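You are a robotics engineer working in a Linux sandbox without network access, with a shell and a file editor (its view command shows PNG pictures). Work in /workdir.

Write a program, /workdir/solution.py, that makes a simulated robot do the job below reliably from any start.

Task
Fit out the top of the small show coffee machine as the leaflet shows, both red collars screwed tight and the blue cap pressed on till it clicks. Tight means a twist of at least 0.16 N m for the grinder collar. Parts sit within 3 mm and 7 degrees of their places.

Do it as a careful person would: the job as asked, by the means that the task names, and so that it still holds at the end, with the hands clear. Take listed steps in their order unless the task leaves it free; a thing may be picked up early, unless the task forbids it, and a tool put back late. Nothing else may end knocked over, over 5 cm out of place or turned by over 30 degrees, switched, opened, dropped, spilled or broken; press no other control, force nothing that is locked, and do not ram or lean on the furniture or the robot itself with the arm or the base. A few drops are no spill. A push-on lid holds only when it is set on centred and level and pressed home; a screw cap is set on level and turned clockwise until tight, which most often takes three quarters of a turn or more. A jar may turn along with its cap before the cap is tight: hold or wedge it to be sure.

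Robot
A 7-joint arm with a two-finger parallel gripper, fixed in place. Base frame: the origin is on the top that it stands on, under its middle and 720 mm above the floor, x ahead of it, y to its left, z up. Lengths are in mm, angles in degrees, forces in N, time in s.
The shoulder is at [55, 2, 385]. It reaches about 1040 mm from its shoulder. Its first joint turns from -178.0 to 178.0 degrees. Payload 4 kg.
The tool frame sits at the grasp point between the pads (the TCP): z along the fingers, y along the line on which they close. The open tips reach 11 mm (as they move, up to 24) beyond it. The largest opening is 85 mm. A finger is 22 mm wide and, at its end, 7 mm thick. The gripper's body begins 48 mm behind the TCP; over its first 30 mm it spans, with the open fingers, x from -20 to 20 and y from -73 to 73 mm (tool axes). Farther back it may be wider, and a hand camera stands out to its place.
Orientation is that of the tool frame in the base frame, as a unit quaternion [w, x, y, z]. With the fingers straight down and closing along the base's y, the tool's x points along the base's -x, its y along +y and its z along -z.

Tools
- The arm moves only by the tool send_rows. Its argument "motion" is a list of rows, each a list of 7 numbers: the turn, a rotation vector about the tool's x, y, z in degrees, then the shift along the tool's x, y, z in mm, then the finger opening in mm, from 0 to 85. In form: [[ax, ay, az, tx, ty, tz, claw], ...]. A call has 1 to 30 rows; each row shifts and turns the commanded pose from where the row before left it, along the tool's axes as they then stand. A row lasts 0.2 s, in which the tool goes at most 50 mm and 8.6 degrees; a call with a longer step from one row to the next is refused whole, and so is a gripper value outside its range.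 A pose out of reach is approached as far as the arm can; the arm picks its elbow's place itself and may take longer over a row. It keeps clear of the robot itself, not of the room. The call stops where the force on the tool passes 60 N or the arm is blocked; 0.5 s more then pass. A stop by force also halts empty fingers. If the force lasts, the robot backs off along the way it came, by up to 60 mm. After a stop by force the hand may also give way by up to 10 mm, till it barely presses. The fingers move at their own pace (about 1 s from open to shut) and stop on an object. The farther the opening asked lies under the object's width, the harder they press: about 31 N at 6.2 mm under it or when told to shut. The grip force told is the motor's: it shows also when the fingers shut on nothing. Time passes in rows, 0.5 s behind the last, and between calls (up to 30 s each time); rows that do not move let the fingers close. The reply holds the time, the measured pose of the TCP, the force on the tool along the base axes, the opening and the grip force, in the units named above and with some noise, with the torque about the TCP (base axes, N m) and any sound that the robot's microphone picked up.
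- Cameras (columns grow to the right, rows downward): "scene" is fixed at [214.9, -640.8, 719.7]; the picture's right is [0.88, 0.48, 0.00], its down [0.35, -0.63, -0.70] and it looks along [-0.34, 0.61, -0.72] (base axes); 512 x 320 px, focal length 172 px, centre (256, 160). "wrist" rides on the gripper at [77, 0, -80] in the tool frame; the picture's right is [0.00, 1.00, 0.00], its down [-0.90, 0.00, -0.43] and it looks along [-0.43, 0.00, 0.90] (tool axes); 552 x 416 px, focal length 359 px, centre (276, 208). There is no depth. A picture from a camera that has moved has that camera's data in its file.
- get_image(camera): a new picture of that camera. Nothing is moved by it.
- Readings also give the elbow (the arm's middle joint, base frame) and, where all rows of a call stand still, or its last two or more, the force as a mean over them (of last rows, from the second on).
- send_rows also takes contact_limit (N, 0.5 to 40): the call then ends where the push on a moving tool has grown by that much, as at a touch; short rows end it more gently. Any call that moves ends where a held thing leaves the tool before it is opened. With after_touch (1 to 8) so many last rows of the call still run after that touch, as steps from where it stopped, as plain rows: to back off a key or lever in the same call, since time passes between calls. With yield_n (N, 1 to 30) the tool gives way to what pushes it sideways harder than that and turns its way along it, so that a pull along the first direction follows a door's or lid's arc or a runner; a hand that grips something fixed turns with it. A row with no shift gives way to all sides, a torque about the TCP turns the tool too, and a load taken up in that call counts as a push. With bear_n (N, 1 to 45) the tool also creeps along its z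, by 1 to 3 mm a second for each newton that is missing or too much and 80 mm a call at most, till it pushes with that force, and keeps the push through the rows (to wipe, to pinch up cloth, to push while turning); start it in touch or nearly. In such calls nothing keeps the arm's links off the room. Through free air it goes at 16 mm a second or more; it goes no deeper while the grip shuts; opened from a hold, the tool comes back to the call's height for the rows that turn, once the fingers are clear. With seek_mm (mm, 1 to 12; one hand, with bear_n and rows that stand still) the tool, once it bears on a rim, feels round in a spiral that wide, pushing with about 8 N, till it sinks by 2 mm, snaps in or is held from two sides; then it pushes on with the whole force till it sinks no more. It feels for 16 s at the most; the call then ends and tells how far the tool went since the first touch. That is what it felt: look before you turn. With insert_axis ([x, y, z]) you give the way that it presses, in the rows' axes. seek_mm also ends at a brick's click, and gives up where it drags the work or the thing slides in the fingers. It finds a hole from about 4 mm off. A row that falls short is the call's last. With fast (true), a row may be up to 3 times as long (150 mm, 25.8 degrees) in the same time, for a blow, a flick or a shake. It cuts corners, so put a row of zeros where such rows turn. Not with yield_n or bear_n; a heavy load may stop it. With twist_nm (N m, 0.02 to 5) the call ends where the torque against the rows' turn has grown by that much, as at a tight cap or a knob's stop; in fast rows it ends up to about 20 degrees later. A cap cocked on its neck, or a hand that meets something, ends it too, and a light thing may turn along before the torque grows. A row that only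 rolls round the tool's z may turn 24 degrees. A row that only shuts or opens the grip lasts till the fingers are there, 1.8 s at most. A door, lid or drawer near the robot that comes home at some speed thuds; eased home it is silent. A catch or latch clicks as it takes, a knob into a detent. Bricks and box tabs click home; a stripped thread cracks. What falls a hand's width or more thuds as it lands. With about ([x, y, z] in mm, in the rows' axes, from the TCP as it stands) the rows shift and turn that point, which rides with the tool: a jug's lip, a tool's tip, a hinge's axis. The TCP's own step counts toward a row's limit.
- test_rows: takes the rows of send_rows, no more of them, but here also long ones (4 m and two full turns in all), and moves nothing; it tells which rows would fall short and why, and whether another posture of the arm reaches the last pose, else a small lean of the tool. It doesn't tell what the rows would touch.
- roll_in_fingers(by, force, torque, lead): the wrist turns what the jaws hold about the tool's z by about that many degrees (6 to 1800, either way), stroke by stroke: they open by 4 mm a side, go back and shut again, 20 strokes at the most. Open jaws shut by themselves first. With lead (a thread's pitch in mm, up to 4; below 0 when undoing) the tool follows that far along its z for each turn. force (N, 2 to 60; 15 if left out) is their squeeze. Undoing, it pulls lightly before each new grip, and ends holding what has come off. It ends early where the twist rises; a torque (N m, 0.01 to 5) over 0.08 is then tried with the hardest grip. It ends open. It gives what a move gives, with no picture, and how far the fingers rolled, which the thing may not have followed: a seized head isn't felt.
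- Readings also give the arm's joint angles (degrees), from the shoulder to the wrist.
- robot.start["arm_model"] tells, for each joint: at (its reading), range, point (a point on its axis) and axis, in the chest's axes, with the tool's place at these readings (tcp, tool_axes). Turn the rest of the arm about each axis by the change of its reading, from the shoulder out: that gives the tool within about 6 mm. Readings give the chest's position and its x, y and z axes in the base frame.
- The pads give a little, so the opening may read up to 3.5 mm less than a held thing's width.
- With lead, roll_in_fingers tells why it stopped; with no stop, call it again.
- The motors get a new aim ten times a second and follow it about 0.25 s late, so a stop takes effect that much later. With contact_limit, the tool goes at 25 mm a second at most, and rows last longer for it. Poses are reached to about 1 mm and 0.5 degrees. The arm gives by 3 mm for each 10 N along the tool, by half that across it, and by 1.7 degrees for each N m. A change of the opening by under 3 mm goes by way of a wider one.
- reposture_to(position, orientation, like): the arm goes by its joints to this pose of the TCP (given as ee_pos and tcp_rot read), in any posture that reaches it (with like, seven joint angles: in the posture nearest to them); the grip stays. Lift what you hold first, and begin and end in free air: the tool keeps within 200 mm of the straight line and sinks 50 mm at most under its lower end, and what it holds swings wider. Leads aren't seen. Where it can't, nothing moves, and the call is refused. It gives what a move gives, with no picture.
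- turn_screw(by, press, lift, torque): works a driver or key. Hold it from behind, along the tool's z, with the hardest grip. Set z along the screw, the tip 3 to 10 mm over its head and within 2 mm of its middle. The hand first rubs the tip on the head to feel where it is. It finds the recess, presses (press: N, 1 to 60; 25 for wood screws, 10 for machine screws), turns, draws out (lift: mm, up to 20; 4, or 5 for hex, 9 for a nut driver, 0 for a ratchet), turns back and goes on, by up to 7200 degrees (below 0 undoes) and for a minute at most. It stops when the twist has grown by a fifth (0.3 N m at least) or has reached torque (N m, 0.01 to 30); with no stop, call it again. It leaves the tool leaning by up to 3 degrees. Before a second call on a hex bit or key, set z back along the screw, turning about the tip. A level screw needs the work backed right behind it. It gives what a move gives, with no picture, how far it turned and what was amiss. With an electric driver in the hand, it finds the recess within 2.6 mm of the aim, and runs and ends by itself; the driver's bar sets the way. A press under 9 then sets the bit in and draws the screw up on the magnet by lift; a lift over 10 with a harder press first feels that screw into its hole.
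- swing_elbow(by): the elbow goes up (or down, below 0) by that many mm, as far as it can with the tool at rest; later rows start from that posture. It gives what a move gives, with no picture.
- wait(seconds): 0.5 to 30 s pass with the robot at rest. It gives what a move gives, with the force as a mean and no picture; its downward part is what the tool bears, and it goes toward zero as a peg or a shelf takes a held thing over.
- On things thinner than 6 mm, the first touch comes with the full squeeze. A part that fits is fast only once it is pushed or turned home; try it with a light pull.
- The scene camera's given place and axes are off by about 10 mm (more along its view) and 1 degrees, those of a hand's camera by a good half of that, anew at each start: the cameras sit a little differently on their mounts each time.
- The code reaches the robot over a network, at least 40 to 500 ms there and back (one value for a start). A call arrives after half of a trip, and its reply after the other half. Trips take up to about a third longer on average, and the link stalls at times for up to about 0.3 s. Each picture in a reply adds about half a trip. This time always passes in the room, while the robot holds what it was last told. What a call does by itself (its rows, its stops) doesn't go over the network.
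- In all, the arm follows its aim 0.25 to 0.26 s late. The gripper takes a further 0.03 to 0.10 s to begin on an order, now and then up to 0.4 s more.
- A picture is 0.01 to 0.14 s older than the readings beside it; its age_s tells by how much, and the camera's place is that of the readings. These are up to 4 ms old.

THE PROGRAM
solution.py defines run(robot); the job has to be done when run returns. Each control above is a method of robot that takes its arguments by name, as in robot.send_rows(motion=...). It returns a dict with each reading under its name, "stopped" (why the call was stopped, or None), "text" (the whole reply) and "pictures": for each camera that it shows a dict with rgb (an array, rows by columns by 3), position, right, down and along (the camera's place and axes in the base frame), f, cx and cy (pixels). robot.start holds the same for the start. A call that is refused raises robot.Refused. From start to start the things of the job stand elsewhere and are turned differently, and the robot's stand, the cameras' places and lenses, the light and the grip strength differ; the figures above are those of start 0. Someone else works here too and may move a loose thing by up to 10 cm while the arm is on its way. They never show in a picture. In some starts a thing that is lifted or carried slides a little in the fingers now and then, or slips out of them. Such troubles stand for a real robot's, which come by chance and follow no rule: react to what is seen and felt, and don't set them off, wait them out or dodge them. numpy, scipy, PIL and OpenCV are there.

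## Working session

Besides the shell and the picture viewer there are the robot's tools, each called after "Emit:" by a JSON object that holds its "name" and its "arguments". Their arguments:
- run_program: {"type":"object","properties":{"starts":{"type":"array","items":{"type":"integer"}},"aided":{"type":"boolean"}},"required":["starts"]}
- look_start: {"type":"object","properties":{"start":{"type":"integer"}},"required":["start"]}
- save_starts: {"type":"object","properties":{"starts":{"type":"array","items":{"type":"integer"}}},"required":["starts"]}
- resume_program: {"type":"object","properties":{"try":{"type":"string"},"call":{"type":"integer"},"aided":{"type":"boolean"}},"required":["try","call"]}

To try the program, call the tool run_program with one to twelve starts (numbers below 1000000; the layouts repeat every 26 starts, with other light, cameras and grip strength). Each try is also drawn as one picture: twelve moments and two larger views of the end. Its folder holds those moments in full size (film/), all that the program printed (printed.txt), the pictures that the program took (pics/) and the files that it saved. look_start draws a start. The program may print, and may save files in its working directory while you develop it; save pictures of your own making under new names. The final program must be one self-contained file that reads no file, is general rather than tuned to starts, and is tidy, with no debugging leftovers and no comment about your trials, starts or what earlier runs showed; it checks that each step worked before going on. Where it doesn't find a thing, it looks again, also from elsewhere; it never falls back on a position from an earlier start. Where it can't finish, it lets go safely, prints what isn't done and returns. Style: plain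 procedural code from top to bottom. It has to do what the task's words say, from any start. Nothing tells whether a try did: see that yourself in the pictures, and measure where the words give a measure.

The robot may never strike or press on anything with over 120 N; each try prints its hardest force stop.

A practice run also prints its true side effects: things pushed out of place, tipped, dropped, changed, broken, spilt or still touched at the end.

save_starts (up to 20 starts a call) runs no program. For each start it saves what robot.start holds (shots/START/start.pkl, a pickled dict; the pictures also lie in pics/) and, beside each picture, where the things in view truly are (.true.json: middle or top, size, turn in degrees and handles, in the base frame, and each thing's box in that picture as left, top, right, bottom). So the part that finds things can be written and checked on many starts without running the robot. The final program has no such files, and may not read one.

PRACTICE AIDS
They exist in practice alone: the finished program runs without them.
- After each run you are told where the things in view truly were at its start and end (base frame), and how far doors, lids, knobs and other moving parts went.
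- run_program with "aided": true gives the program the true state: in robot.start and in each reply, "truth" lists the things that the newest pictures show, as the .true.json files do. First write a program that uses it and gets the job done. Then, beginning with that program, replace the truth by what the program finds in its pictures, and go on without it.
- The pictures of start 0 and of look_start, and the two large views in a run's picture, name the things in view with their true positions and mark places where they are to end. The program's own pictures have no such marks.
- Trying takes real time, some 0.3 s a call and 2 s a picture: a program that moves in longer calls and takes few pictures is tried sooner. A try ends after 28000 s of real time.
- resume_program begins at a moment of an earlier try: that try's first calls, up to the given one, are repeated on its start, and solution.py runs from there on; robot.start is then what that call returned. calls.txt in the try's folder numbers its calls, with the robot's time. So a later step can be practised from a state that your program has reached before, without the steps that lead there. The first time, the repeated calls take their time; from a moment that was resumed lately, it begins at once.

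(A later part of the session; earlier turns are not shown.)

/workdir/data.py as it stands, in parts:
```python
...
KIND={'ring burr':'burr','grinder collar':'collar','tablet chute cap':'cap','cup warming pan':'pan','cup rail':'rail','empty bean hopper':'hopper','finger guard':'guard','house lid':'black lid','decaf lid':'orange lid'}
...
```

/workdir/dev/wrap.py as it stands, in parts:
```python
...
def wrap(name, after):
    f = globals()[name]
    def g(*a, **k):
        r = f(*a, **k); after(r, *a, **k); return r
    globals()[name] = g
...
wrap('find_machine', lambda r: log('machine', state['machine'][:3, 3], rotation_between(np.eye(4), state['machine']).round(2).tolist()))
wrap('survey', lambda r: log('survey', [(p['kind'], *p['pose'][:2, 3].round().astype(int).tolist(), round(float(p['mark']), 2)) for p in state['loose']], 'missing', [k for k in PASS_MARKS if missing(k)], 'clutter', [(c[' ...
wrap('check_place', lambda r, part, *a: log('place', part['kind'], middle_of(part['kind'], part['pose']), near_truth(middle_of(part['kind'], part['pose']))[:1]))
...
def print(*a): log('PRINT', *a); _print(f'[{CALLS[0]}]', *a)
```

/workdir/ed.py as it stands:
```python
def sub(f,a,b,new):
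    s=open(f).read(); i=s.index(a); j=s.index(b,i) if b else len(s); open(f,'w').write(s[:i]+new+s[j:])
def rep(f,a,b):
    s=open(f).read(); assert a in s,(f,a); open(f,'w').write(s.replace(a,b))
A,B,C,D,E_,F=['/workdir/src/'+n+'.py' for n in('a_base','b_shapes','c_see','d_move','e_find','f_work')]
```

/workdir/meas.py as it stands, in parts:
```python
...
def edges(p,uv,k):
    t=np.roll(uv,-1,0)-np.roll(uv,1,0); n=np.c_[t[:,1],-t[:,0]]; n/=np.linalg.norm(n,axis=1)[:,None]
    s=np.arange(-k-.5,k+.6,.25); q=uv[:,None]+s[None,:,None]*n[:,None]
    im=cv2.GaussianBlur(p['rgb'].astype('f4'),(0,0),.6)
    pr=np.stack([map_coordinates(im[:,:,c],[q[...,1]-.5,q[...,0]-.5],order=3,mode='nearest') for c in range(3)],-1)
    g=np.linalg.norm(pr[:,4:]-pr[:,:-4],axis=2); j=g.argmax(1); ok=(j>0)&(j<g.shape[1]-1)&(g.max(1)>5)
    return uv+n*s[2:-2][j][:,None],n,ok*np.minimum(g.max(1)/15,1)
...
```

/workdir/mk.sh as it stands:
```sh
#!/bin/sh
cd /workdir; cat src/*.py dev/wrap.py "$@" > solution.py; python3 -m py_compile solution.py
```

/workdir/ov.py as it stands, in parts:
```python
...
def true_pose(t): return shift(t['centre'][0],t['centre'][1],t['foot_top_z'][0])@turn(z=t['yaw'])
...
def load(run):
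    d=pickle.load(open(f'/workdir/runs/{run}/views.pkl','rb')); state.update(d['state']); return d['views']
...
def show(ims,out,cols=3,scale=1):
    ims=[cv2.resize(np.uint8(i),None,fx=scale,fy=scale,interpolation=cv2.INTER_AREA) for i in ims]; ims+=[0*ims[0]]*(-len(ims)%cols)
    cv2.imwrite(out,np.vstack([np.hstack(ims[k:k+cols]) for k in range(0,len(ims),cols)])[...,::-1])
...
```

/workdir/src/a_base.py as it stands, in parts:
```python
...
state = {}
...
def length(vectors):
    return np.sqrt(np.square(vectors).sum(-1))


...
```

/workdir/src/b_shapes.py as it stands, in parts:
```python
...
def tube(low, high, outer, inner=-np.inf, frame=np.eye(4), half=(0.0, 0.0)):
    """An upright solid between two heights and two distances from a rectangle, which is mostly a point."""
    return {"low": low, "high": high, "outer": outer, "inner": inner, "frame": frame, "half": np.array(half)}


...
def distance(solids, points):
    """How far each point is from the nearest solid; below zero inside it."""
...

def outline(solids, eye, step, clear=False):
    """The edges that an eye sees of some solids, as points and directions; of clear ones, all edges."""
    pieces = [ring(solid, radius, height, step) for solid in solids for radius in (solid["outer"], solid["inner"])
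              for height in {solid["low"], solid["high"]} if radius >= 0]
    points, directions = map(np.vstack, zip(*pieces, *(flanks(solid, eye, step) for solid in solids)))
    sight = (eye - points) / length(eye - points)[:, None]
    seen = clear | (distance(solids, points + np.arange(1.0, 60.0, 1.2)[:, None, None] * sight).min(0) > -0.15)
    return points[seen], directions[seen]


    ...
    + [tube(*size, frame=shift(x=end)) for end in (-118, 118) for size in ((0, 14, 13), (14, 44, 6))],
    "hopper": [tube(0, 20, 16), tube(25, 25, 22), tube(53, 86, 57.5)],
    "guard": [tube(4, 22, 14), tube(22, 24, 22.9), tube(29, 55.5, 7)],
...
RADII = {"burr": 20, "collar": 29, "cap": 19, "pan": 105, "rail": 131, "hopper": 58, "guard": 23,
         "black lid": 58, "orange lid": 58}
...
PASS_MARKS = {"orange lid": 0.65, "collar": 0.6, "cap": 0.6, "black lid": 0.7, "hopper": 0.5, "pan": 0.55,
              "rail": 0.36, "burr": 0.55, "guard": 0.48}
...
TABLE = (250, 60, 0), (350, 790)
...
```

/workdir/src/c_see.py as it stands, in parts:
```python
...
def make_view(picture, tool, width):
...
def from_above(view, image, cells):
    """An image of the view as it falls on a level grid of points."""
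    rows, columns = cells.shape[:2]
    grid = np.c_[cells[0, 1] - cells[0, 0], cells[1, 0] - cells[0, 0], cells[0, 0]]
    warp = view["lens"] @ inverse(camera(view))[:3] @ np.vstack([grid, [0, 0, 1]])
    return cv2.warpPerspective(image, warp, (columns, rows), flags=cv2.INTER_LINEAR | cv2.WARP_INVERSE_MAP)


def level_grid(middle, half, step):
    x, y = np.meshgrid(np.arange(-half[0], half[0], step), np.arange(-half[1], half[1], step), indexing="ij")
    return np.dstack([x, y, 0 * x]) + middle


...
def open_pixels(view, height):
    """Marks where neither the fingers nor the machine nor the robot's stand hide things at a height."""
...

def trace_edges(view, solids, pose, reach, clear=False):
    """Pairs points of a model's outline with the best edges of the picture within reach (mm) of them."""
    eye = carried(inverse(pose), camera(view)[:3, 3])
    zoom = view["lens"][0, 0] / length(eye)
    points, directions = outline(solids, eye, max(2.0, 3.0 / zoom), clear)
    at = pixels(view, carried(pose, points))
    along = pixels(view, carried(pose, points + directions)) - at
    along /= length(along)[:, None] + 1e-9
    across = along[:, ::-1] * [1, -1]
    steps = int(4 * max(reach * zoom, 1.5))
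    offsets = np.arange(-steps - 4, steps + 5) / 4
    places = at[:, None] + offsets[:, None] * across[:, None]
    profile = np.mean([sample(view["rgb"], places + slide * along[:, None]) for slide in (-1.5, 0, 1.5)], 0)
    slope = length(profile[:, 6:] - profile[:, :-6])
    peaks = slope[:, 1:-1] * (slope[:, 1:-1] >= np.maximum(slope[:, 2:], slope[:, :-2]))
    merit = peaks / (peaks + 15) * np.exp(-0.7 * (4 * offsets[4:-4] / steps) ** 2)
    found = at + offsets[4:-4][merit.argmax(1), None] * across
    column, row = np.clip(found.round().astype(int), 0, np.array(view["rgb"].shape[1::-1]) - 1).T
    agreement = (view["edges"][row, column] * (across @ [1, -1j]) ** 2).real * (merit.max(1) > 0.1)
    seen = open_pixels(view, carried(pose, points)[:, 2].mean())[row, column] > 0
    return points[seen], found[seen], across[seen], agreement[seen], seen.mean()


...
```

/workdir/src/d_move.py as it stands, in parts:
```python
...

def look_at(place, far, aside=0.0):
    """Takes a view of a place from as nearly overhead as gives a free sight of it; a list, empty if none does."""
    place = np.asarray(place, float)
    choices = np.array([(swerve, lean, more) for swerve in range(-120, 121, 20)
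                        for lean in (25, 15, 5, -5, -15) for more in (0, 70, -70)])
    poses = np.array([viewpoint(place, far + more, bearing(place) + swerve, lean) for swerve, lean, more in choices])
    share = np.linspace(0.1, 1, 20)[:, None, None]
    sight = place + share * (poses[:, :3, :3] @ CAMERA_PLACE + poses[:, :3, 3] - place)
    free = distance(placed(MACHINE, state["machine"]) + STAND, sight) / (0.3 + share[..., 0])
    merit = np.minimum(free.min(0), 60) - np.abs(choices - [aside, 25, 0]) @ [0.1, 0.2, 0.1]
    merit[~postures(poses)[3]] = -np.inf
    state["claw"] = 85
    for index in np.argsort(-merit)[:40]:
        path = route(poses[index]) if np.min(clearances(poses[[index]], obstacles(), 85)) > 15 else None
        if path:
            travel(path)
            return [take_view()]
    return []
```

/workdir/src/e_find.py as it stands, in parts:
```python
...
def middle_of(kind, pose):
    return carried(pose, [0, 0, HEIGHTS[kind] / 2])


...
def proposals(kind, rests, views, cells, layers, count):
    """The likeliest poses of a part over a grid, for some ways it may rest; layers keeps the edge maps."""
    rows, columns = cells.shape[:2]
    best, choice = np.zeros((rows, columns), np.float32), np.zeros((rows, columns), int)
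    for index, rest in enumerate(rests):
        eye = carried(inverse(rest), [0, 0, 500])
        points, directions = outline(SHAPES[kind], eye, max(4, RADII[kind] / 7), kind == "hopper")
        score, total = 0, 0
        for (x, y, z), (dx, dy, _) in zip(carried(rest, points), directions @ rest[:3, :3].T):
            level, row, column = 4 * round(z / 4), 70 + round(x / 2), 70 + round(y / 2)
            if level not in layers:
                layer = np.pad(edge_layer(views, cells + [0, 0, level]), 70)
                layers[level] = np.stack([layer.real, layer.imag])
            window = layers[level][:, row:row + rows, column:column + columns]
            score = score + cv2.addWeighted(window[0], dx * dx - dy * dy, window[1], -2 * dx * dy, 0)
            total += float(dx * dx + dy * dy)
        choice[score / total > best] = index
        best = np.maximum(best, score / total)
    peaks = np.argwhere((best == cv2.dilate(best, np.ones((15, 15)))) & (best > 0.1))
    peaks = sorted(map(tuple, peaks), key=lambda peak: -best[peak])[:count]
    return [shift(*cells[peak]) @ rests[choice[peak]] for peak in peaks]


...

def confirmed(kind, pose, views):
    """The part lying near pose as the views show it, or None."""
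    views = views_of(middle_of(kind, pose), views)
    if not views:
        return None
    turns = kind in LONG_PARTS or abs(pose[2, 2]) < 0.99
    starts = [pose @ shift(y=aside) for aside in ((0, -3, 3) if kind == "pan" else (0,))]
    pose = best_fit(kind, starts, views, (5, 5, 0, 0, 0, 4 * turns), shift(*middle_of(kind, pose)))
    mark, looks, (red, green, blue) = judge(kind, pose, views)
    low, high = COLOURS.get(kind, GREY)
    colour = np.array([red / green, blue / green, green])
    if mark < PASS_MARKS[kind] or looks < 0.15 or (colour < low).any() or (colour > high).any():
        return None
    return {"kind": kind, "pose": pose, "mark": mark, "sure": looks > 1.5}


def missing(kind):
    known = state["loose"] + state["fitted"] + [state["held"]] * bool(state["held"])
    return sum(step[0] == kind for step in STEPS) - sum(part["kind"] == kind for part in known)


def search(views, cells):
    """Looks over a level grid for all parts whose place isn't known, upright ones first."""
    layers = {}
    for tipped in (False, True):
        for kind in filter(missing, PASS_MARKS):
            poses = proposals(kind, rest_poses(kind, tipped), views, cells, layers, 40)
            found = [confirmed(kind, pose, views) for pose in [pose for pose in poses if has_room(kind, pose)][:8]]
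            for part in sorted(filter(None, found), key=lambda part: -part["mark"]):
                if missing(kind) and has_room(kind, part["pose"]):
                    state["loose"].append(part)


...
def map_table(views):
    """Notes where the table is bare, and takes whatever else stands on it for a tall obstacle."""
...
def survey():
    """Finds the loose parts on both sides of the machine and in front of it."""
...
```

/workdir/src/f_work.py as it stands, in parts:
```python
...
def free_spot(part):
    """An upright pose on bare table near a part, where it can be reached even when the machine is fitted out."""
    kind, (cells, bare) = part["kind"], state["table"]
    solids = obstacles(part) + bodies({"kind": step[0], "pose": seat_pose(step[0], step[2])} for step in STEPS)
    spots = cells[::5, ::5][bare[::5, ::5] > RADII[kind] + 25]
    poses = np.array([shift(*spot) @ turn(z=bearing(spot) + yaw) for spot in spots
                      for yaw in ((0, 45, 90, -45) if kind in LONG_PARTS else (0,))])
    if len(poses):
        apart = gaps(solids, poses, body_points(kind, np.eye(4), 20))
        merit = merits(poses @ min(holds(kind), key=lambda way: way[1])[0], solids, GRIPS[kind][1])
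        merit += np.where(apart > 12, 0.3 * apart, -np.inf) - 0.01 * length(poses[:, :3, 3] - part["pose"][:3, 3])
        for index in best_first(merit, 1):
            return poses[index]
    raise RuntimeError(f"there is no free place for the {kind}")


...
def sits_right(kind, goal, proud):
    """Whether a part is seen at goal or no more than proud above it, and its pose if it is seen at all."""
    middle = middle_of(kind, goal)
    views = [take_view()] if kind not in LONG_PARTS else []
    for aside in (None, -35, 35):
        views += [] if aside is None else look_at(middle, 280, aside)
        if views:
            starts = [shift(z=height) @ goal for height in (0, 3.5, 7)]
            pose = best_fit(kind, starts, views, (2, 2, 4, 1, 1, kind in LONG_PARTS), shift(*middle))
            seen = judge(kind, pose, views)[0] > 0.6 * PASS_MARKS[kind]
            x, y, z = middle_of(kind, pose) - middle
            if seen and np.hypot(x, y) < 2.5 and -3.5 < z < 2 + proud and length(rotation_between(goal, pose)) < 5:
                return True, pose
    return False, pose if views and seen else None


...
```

View /workdir/pics/a.png

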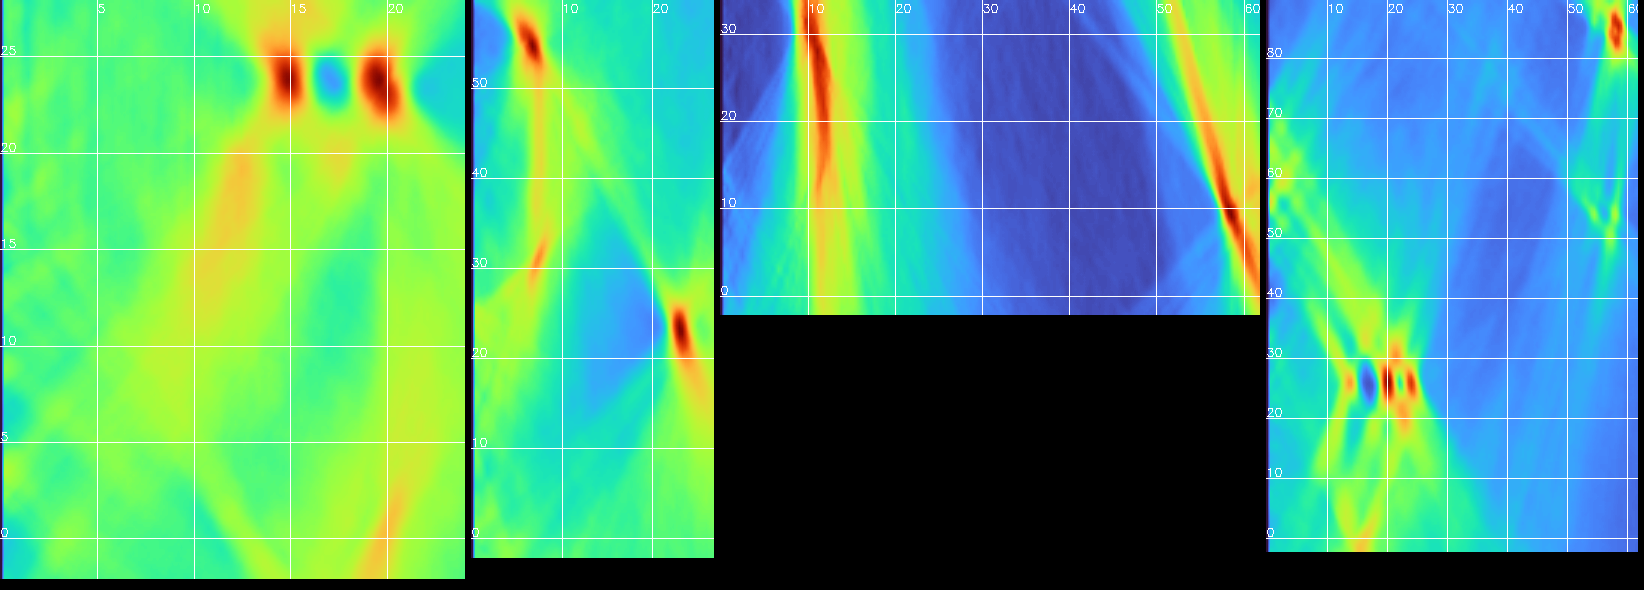

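```bash
cd /workdir && python3 - <<'E'
from ed import *
rep(B,'"hopper": [tube(0, 20, 16), tube(25, 25, 22), tube(53, 86, 57.5)],','"hopper": [tube(0, 18, 16, 13.7), tube(18, 26, 20, 13.7), tube(26, 26, 24), tube(54, 85.5, 58, 58)],')
rep(B,'''def outline(solids, eye, step, clear=False):
    """The edges that an eye sees of some solids, as points and directions; of clear ones, all edges."""''','''def outline(solids, eye, step):
    """The edges that an eye sees of some solids, as points and directions; walls without thickness are clear."""''')
rep(B,'for radius in (solid["outer"], solid["inner"])','for radius in {solid["outer"], solid["inner"]}')
rep(B,'seen = clear | (distance(solids, points + np.arange(1.0, 60.0, 1.2)[:, None, None] * sight).min(0) > -0.15)','seen = distance(solids, points + np.arange(1.0, 60.0, 1.2)[:, None, None] * sight).min(0) > -0.15')
rep(C,', reach, clear=False)',', reach)'); rep(C,'3.0 / zoom), clear)','3.0 / zoom))'); rep(C,', kind == "hopper")',')'); rep(E_,', kind == "hopper")',')')
rep(E_,'''def confirmed(kind, pose, views):
    """The part lying near pose as the views show it, or None."""''','''def confirmed(kind, pose, views, strictness=0.7):
    """The part lying near pose as the views show it, or None."""''')
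rep(E_,'if mark < PASS_MARKS[kind] or','if mark < strictness * PASS_MARKS[kind] or')
rep(E_,'found = [confirmed(kind, pose, views) for','found = [confirmed(kind, pose, views, 1) for')
rep(F,'''cells[::5, ::5][bare[::5, ::5] > RADII[kind] + 25]''','cells[bare > RADII[kind] + 15]')
rep(D,'''def look_at(place, far, aside=0.0):
    """Takes a view of a place from as nearly overhead as gives a free sight of it; a list, empty if none does."""''','''def look_at(place, far, aside=0, slant=0):
    """Takes a view of a place from as near the asked viewpoint as gives a free sight; a list, empty if none does."""''')
rep(D,'[aside, 25, 0]','[aside, 25 - slant, 0]')
rep(F,'''    for aside in (None, -35, 35):
        views += [] if aside is None else look_at(middle, 280, aside)''','''    for aside in (None, -80, 80):
        views += [] if aside is None else look_at(middle, 280, aside, 25)''')
rep('dev/wrap.py',"[(c['frame'][:2, 3].round().tolist(), c['half'].round().tolist()) for c in state['clutter'][::2]]","[(*c['frame'][:2, 3].astype(int).tolist(), int(c['outer'])) for c in state['clutter']]")
E
cat > t_find.py <<'E'
from ov import *
cal=pickle.load(open('cal.pkl','rb')); lay=pickle.load(open('layouts.pkl','rb'))
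def one(s):
    state['mount_error'],state['machine']=cal[s]; t0=time.time(); state.update(loose=[],fitted=[],held=None,clutter=[])
    V=[make_view(x['pic'],x['tool'],x['width']) for x in survey(s) if x['tag']=='survey']
    if s<9: V=V[:-1]
    cells=level_grid(*TABLE,2.)
    px=np.vstack([from_above(v,v['rgb'],cells)[80:280:3,::3][from_above(v,open_pixels(v,0),cells)[80:280:3,::3]>0] for v in V]); state['white']=np.median(px,0)
    search(V,cells); map_table(V); o=[]; E={}
    for p in state['loose']:
        d=min(length(middle_of(p['kind'],p['pose'])-t['centre']) for t in lay[s][1] if KIND.get(t['name'])==p['kind']); E.setdefault(p['kind'],[]).append((d,p['mark']))
        if d>3: o.append(f"{p['kind']} {p['pose'][:2,3].round()} d{d:.0f} m{p['mark']:.2f} sure {p['sure']}")
    c=level_grid(*TABLE,5.); tot=0; n=1e-6
    for v in V: m=from_above(v,open_pixels(v,0),c)[...,None].astype('f4'); tot=tot+m*from_above(v,v['rgb'],c); n=n+m
    im=np.uint8(tot/n).copy(); im[abs(distance(state['clutter'],c+[0,0,100]))<3]=(255,0,0)
    for t in lay[s][1]:
        if t['name'] not in KIND: im[abs(distance([tube(-99,99,0.,frame=true_pose(t),half=np.array(t['size'][:2])/2)],c))<2.5]=(0,255,0)
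    im[::4,::4][state['table'][1]>38]=(0,0,255)
    ms=[k for k in PASS_MARKS if missing(k)]
    if o or ms: print(s,ms,o,round(time.time()-t0),len(state['clutter']),flush=True)
    return im,E
if __name__=='__main__':
    from multiprocessing import Pool
    R=Pool(2).map(one,eval(sys.argv[1])); show([r[0] for r in R],'pics/a.png',4)
    for k in PASS_MARKS: e=np.array([x for r in R for x in r[1].get(k,[]) if x[0]<8]); print(k,len(e),e[:,0].mean().round(2),e[:,0].max().round(1),e[:,1].min().round(2),end='; ')
E
export OMP_NUM_THREADS=1 OPENBLAS_NUM_THREADS=1; time python3 t_find.py "range(26)"
```

```text
0 [] ['pan [ 467. -296.] d12 m0.67 sure False'] 8 36
7 [] ['rail [469. 331.] d3 m0.56 sure False'] 8 49
3 ['burr'] [] 8 34
12 [] ['rail [  12. -625.] d1243 m0.64 sure False'] 10 64
14 ['burr'] [] 12 47
16 [] ['cap [ 211. -123.] d3 m0.63 sure True'] 12 38
24 ['guard'] [] 12 57
orange lid 26 0.58 1.5 1.0; collar 52 0.75 1.9 0.91; cap 26 1.03 3.3 0.63; black lid 26 0.7 1.4 1.0; hopper 52 0.68 1.5 0.71; pan 25 0.97 2.6 0.73; rail 25 0.98 3.3 0.46; burr 50 0.72 2.0 0.71; guard 51 0.88 1.9 0.53; 
real	2m25.719s
user	4m28.953s
sys	0m5.416s
```

View /workdir/pics/a.png

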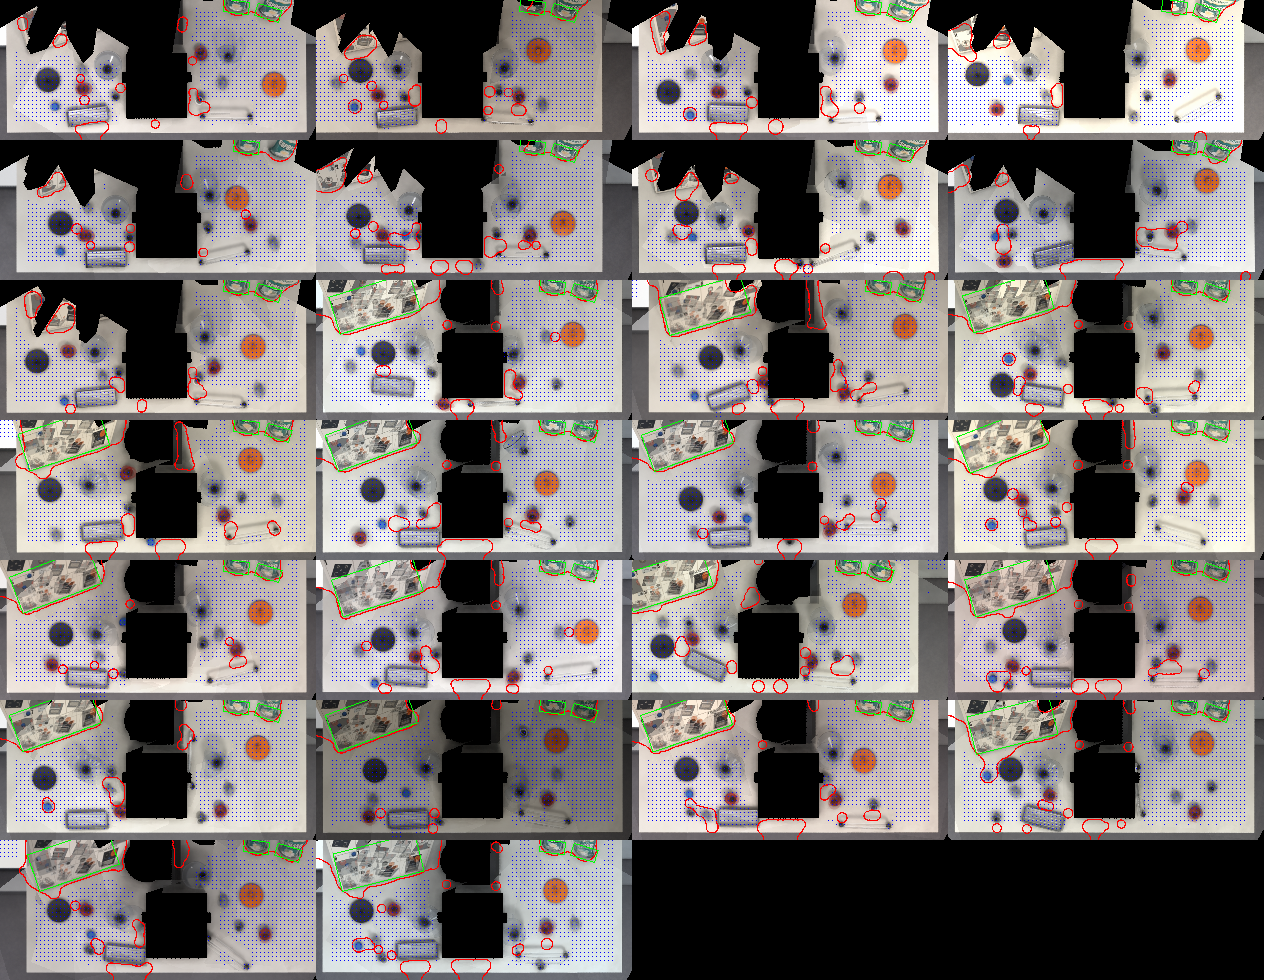

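```bash
cd /workdir && wc -l src/*.py && cat src/a_base.py src/b_shapes.py
```

```text
   82 src/a_base.py
  147 src/b_shapes.py
  133 src/c_see.py
  244 src/d_move.py
  285 src/e_find.py
  320 src/f_work.py
 1211 total
"""Fits out the top of the show coffee machine in the order of its leaflet.

Lengths are in mm and angles in degrees. A pose is a 4 x 4 matrix in the base frame.
A part's own frame has its origin in the middle of its foot and z along its axis.
"""
import cv2
import numpy as np
from scipy.optimize import least_squares
from scipy.spatial.transform import Rotation

# The arm and the hand.
SHOULDER = np.array([60.0, 0.0, 385.0])
UPPER_ARM, FOREARM, HAND, WRIST_OFFSET = 420.8, 314.3, 309.5, 24.6
JOINT_LIMITS = np.array([150.0, 120.0, 170.0, 141.0, 165.0, 113.0, 165.0])
CAMERA_PLACE = np.array([77.0, 0.0, -80.0])
CAMERA_AXIS = np.array([-0.4305, 0.0, 0.9026])

# The machine, in a frame on the table under the middle of its top, x toward its front.
TOP = 290.0
LABELS = np.array([[-39.9, -71.45, TOP + 0.4], [-40.05, 70.7, TOP + 0.4]])
HOUSE, DECAF = (-90.0, -72.0), (-90.0, 72.0)

# The leaflet's steps: the part, what it is called, and where the middle of its foot belongs.
STEPS = [("burr", "house burr", (*HOUSE, 290.0)), ("burr", "decaf burr", (*DECAF, 290.0)),
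         ("collar", "house collar", (*HOUSE, 296.0)), ("collar", "decaf collar", (*DECAF, 296.0)),
         ("cap", "blue cap", (-10.0, 0.0, 290.5)),
         ("pan", "warming pan", (82.2, 0.0, 290.0)), ("rail", "cup rail", (34.0, 0.0, 290.0)),
         ("hopper", "house hopper", (*HOUSE, 314.0)), ("hopper", "decaf hopper", (*DECAF, 314.0)),
         ("guard", "house guard", (*HOUSE, 332.0)), ("guard", "decaf guard", (*DECAF, 332.0)),
         ("black lid", "house lid", (*HOUSE, 393.0)), ("orange lid", "decaf lid", (*DECAF, 393.0))]

state = {}


# ---------------------------------------------------------------- geometry

def shift(x=0.0, y=0.0, z=0.0):
    pose = np.eye(4)
    pose[:3, 3] = x, y, z
    return pose


def turn(x=0.0, y=0.0, z=0.0):
    pose = np.eye(4)
    pose[:3, :3] = cv2.Rodrigues(np.radians([x, y, z], dtype=float))[0]
    return pose


def inverse(pose):
    return np.linalg.inv(pose)


def carried(pose, points):
    return np.asarray(points) @ pose[:3, :3].T + pose[:3, 3]


def length(vectors):
    return np.sqrt(np.square(vectors).sum(-1))


def rotation_between(start, end):
    return Rotation.from_matrix(start[:3, :3].T @ end[:3, :3]).as_rotvec(degrees=True)


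def line(start, end, step, angle):
    """Evenly spaced poses on the straight way from start (left out) to end."""
    spin, way = rotation_between(start, end), end[:3, 3] - start[:3, 3]
    count = int(max(length(way) / step, length(spin) / angle)) + 1
    return [shift(*way * k / count) @ start @ turn(*spin * k / count) for k in range(1, count + 1)]


def hand_pose(place, heading, lean=0.0):
    """Fingers down at place, the camera toward heading, the wrist leaning away from it."""
    return shift(*place) @ turn(z=heading) @ turn(x=180) @ turn(y=lean)


def viewpoint(target, distance, heading, lean):
    return hand_pose(target, heading, lean) @ shift(*-(CAMERA_PLACE + distance * CAMERA_AXIS))


def bearing(place):
    return np.degrees(np.arctan2(place[1] - SHOULDER[1], place[0] - SHOULDER[0]))


# ---------------------------------------------------------------- shapes

def tube(low, high, outer, inner=-np.inf, frame=np.eye(4), half=(0.0, 0.0)):
    """An upright solid between two heights and two distances from a rectangle, which is mostly a point."""
    return {"low": low, "high": high, "outer": outer, "inner": inner, "frame": frame, "half": np.array(half)}


def box(x, y, z):
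    return tube(*z, 0.0, frame=shift(np.mean(x), np.mean(y)), half=(np.ptp(x) / 2, np.ptp(y) / 2))


def placed(solids, pose):
    return [dict(solid, frame=pose @ solid["frame"]) for solid in solids]


def distance(solids, points):
    """How far each point is from the nearest solid; below zero inside it."""
    nearest = np.full(points.shape[:-1], np.inf)
    for solid in solids:
        x, y, z = np.moveaxis(carried(inverse(solid["frame"]), points), -1, 0)
        radius = corner_distance(np.abs(x) - solid["half"][0], np.abs(y) - solid["half"][1])
        nearest = np.minimum(nearest, corner_distance(np.maximum(radius - solid["outer"], solid["inner"] - radius),
                                                      np.maximum(solid["low"] - z, z - solid["high"])))
    return nearest


def corner_distance(a, b):
    return np.where(np.minimum(a, b) > 0, np.sqrt(a * a + b * b), np.maximum(a, b))


def ring(solid, radius, height, step):
    """Evenly spaced points round a solid, and the direction of the ring at each."""
    angles = np.radians(np.arange(0.5, 361))
    spokes = np.c_[np.cos(angles), np.sin(angles)]
    corners = np.sign(spokes) * solid["half"] + radius * spokes
    run = np.r_[0, np.cumsum(length(np.diff(corners, axis=0)))]
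    stops = np.linspace(0, run[-1], max(8, int(run[-1] / step)), endpoint=False)
    here, ahead = (carried(solid["frame"], np.c_[np.interp(at, run, corners[:, 0]), np.interp(at, run, corners[:, 1]),
                                                 0 * at + height]) for at in (stops, stops + 0.01))
    return here, (ahead - here) / 0.01


def skin(solid, step):
    """Points all over the sides of a solid."""
    heights = np.linspace(solid["low"], solid["high"], int((solid["high"] - solid["low"]) / step) + 2)
    corners = carried(solid["frame"], [[x, y, 0] for x in (-1, 1) for y in (-1, 1)] * np.r_[solid["half"], 0])
    round_it = np.vstack([ring(solid, solid["outer"], 0, step)[0], corners])
    return (round_it + heights[:, None, None] * solid["frame"][:3, 2]).reshape(-1, 3)


def flanks(solid, eye, step):
    """Points on the two lines where a round solid's side turns away from the eye, and their direction."""
    x, y, _ = carried(inverse(solid["frame"]), eye)
    heights = np.arange(solid["low"] + step / 2, solid["high"] - step / 2, step)
    if solid["half"].any() or np.hypot(x, y) < 2 * solid["outer"]:
        heights = []
    spread = np.arccos(solid["outer"] / max(np.hypot(x, y), solid["outer"], 1))
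    points = [(solid["outer"] * np.cos(angle), solid["outer"] * np.sin(angle), height)
              for angle in np.arctan2(y, x) + np.array([-spread, spread]) for height in heights]
    return carried(solid["frame"], np.reshape(points, (-1, 3))), np.tile(solid["frame"][:3, 2], (len(points), 1))


def outline(solids, eye, step):
    """The edges that an eye sees of some solids, as points and directions; walls without thickness are clear."""
    pieces = [ring(solid, radius, height, step) for solid in solids for radius in {solid["outer"], solid["inner"]}
              for height in {solid["low"], solid["high"]} if radius >= 0]
    points, directions = map(np.vstack, zip(*pieces, *(flanks(solid, eye, step) for solid in solids)))
    sight = (eye - points) / length(eye - points)[:, None]
    seen = distance(solids, points + np.arange(1.0, 60.0, 1.2)[:, None, None] * sight).min(0) > -0.15
    return points[seen], directions[seen]


def tip_reach(width):
    """How far the fingertips reach beyond the TCP at an opening."""
    return np.sqrt(57.15 ** 2 - (width / 2 - 5.4) ** 2) - 32.85


def finger_solids(width):
    gap, tip = width / 2, tip_reach(width)
    links = [(11, gap, gap + 8, tip - 12, tip), (11, gap, gap + 13, tip - 38, tip - 12),
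             (15, gap, gap + 25, tip - 52, tip - 38), (20, 0, 64 + width * 9 / 85, -95, tip - 52)]
    return [box((-half, half), (side * near, side * far), (back, front))
            for half, near, far, back, front in links for side in (-1, 1)]


LID = [tube(7, 10, 58.2), tube(12, 29.5, 11)]
SHAPES = {
    "burr": [tube(0, 24, 19.6, 14.8)],
    "collar": [tube(0, 32, 28.9, 16.9)],
    "cap": [tube(0, 17.5, 18.8)],
    "pan": [tube(20, 20, 3, 1.6, half=(97, 37))]
    + [tube(3, 3, 1.5, frame=shift(y=rib), half=(88.5, 0)) for rib in range(-28, 29, 14)],
    "rail": [tube(-110, 110, 5.65, frame=shift(z=52) @ turn(y=90))]
    + [tube(*size, frame=shift(x=end)) for end in (-118, 118) for size in ((0, 14, 13), (14, 44, 6))],
    "hopper": [tube(0, 18, 16, 13.7), tube(18, 26, 20, 13.7), tube(26, 26, 24), tube(54, 85.5, 58, 58)],
    "guard": [tube(4, 22, 14), tube(22, 24, 22.9), tube(29, 55.5, 7)],
    "black lid": LID,
    "orange lid": LID,
}
MACHINE = [box((-160, 57), (-148, 148), (0, TOP)), box((57, 150), (-148, 148), (186, TOP)),
           box((57, 158), (-148, 148), (0, 41)), box((57, 125), (-135, 135), (41, 186)),
           box((-63, -21), (-170, 170), (0, 8)), box((-63, -21), (-151, 151), (0, 26))]
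STAND = [box((-130, 120), (-128, 172), (69, 100)), tube(0, 69, 105), tube(100, 300, 48, frame=shift(x=60)),
         tube(100, 1000, 30, frame=shift(-95, 137))]
TABLE_TOP = [tube(-99, 0, 2000)]
WALL = [box((-900, -195), (-2000, 2000), (0, 2000))]
HAND_SOLIDS = [box((-38, 38), (-43, 43), (-142, -78)), box((38, 95), (-19, 19), (-116, -76)),
               box((-54, -38), (-22, 22), (-124, -82)), box((-40, 77), (-47, 47), (-172, -138)),
               tube(-260, -172, 46), tube(-340, -260, 58)]
HEIGHTS = {"burr": 24, "collar": 32, "cap": 19, "pan": 20, "rail": 58, "hopper": 86, "guard": 56,
           "black lid": 30, "orange lid": 30}
RADII = {"burr": 20, "collar": 29, "cap": 19, "pan": 105, "rail": 131, "hopper": 58, "guard": 23,
         "black lid": 58, "orange lid": 58}
FITTINGS = [tube(TOP, 304, 24.4, 20.6, shift(-90, y)) for y in (-72, 72)] + [
    tube(TOP, 298, 14.3, 11.2, shift(-10)), tube(TOP - 1.5, TOP - 1.5, 2, frame=shift(-6), half=(152, 146))]
BODIES = dict(SHAPES, pan=[tube(0, 20, 5, half=(95, 35))],
              hopper=[tube(0, 25, 20), tube(25, 39, 38, 22), tube(39, 53, 56, 40), tube(53, 86, 58, 55)])
LONG_PARTS = ("pan", "rail")

# Bounds on red over green, blue over green and brightness, all relative to the table.
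COLOURS = {"orange lid": ((1.35, 0.0, 0.2), (9.0, 0.72, 2.0)), "collar": ((1.5, 0.75, 0.08), (9.0, 1.3, 0.8)),
           "cap": ((0.0, 1.3, 0.1), (0.8, 9.0, 1.2)), "black lid": ((0.8, 0.8, 0.0), (1.2, 1.25, 0.42))}
GREY = ((0.8, 0.8, 0.1), (1.25, 1.25, 2.0))
PASS_MARKS = {"orange lid": 0.65, "collar": 0.6, "cap": 0.6, "black lid": 0.7, "hopper": 0.5, "pan": 0.55,
              "rail": 0.36, "burr": 0.55, "guard": 0.48}
TIPPED = {"hopper": [(53, 38)]}
NOOKS = [(-185, -130, 0), (-60, -170, 0), (100, -165, 0), (185, 0, 0), (100, 165, 0), (-60, 170, 0), (-185, 130, 0)]
TABLE = (250, 60, 0), (350, 790)

# Width in the fingers, opening on the way to it, and in the part's frame the lowest height
# for the fingertips and the height at which the pads' middle line crosses the part.
GRIPS = {"burr": (39.6, 58, 9, 19), "collar": (57.7, 76, 9, 21), "cap": (37.8, 56, 3, 12), "pan": (80, 85, 3, 14),
         "rail": (12, 34, 0, 52), "hopper": (3, 22, 66, 82), "guard": (14, 34, 37, 48),
         "black lid": (22, 42, 15, 25), "orange lid": (22, 42, 15, 25)}
# How high above its place a part first meets its seat, and how near to it it has to come in the fingers.
SEATING = {"burr": (14, 8), "collar": (9, 7.5), "cap": (8, 3), "pan": (6, 2), "rail": (11, 2), "hopper": (14, 3),
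           "guard": (10, 2.5), "black lid": (7, 2), "orange lid": (7, 2)}
# How far a part stands proud of its place until it is screwed or pressed down.
PROUD = {"collar": 6.5, "cap": 2.0}
# How far a held part may have shifted along and turned about the tool's axes.
PLAY = {"pan": (0, 0.5, 5, 0, 2, 2), "rail": (0, 0.3, 0, 0, 0, 2), "hopper": (3, 1, 5, 1, 1, 2)}
USUAL_PLAY = (3, 0.2, 5, 0, 0.7, 0)
STILL = [0] * 6
STANDOFF, HOVER, CROSSING = 90, 60, 535
TIGHT = 0.3
```

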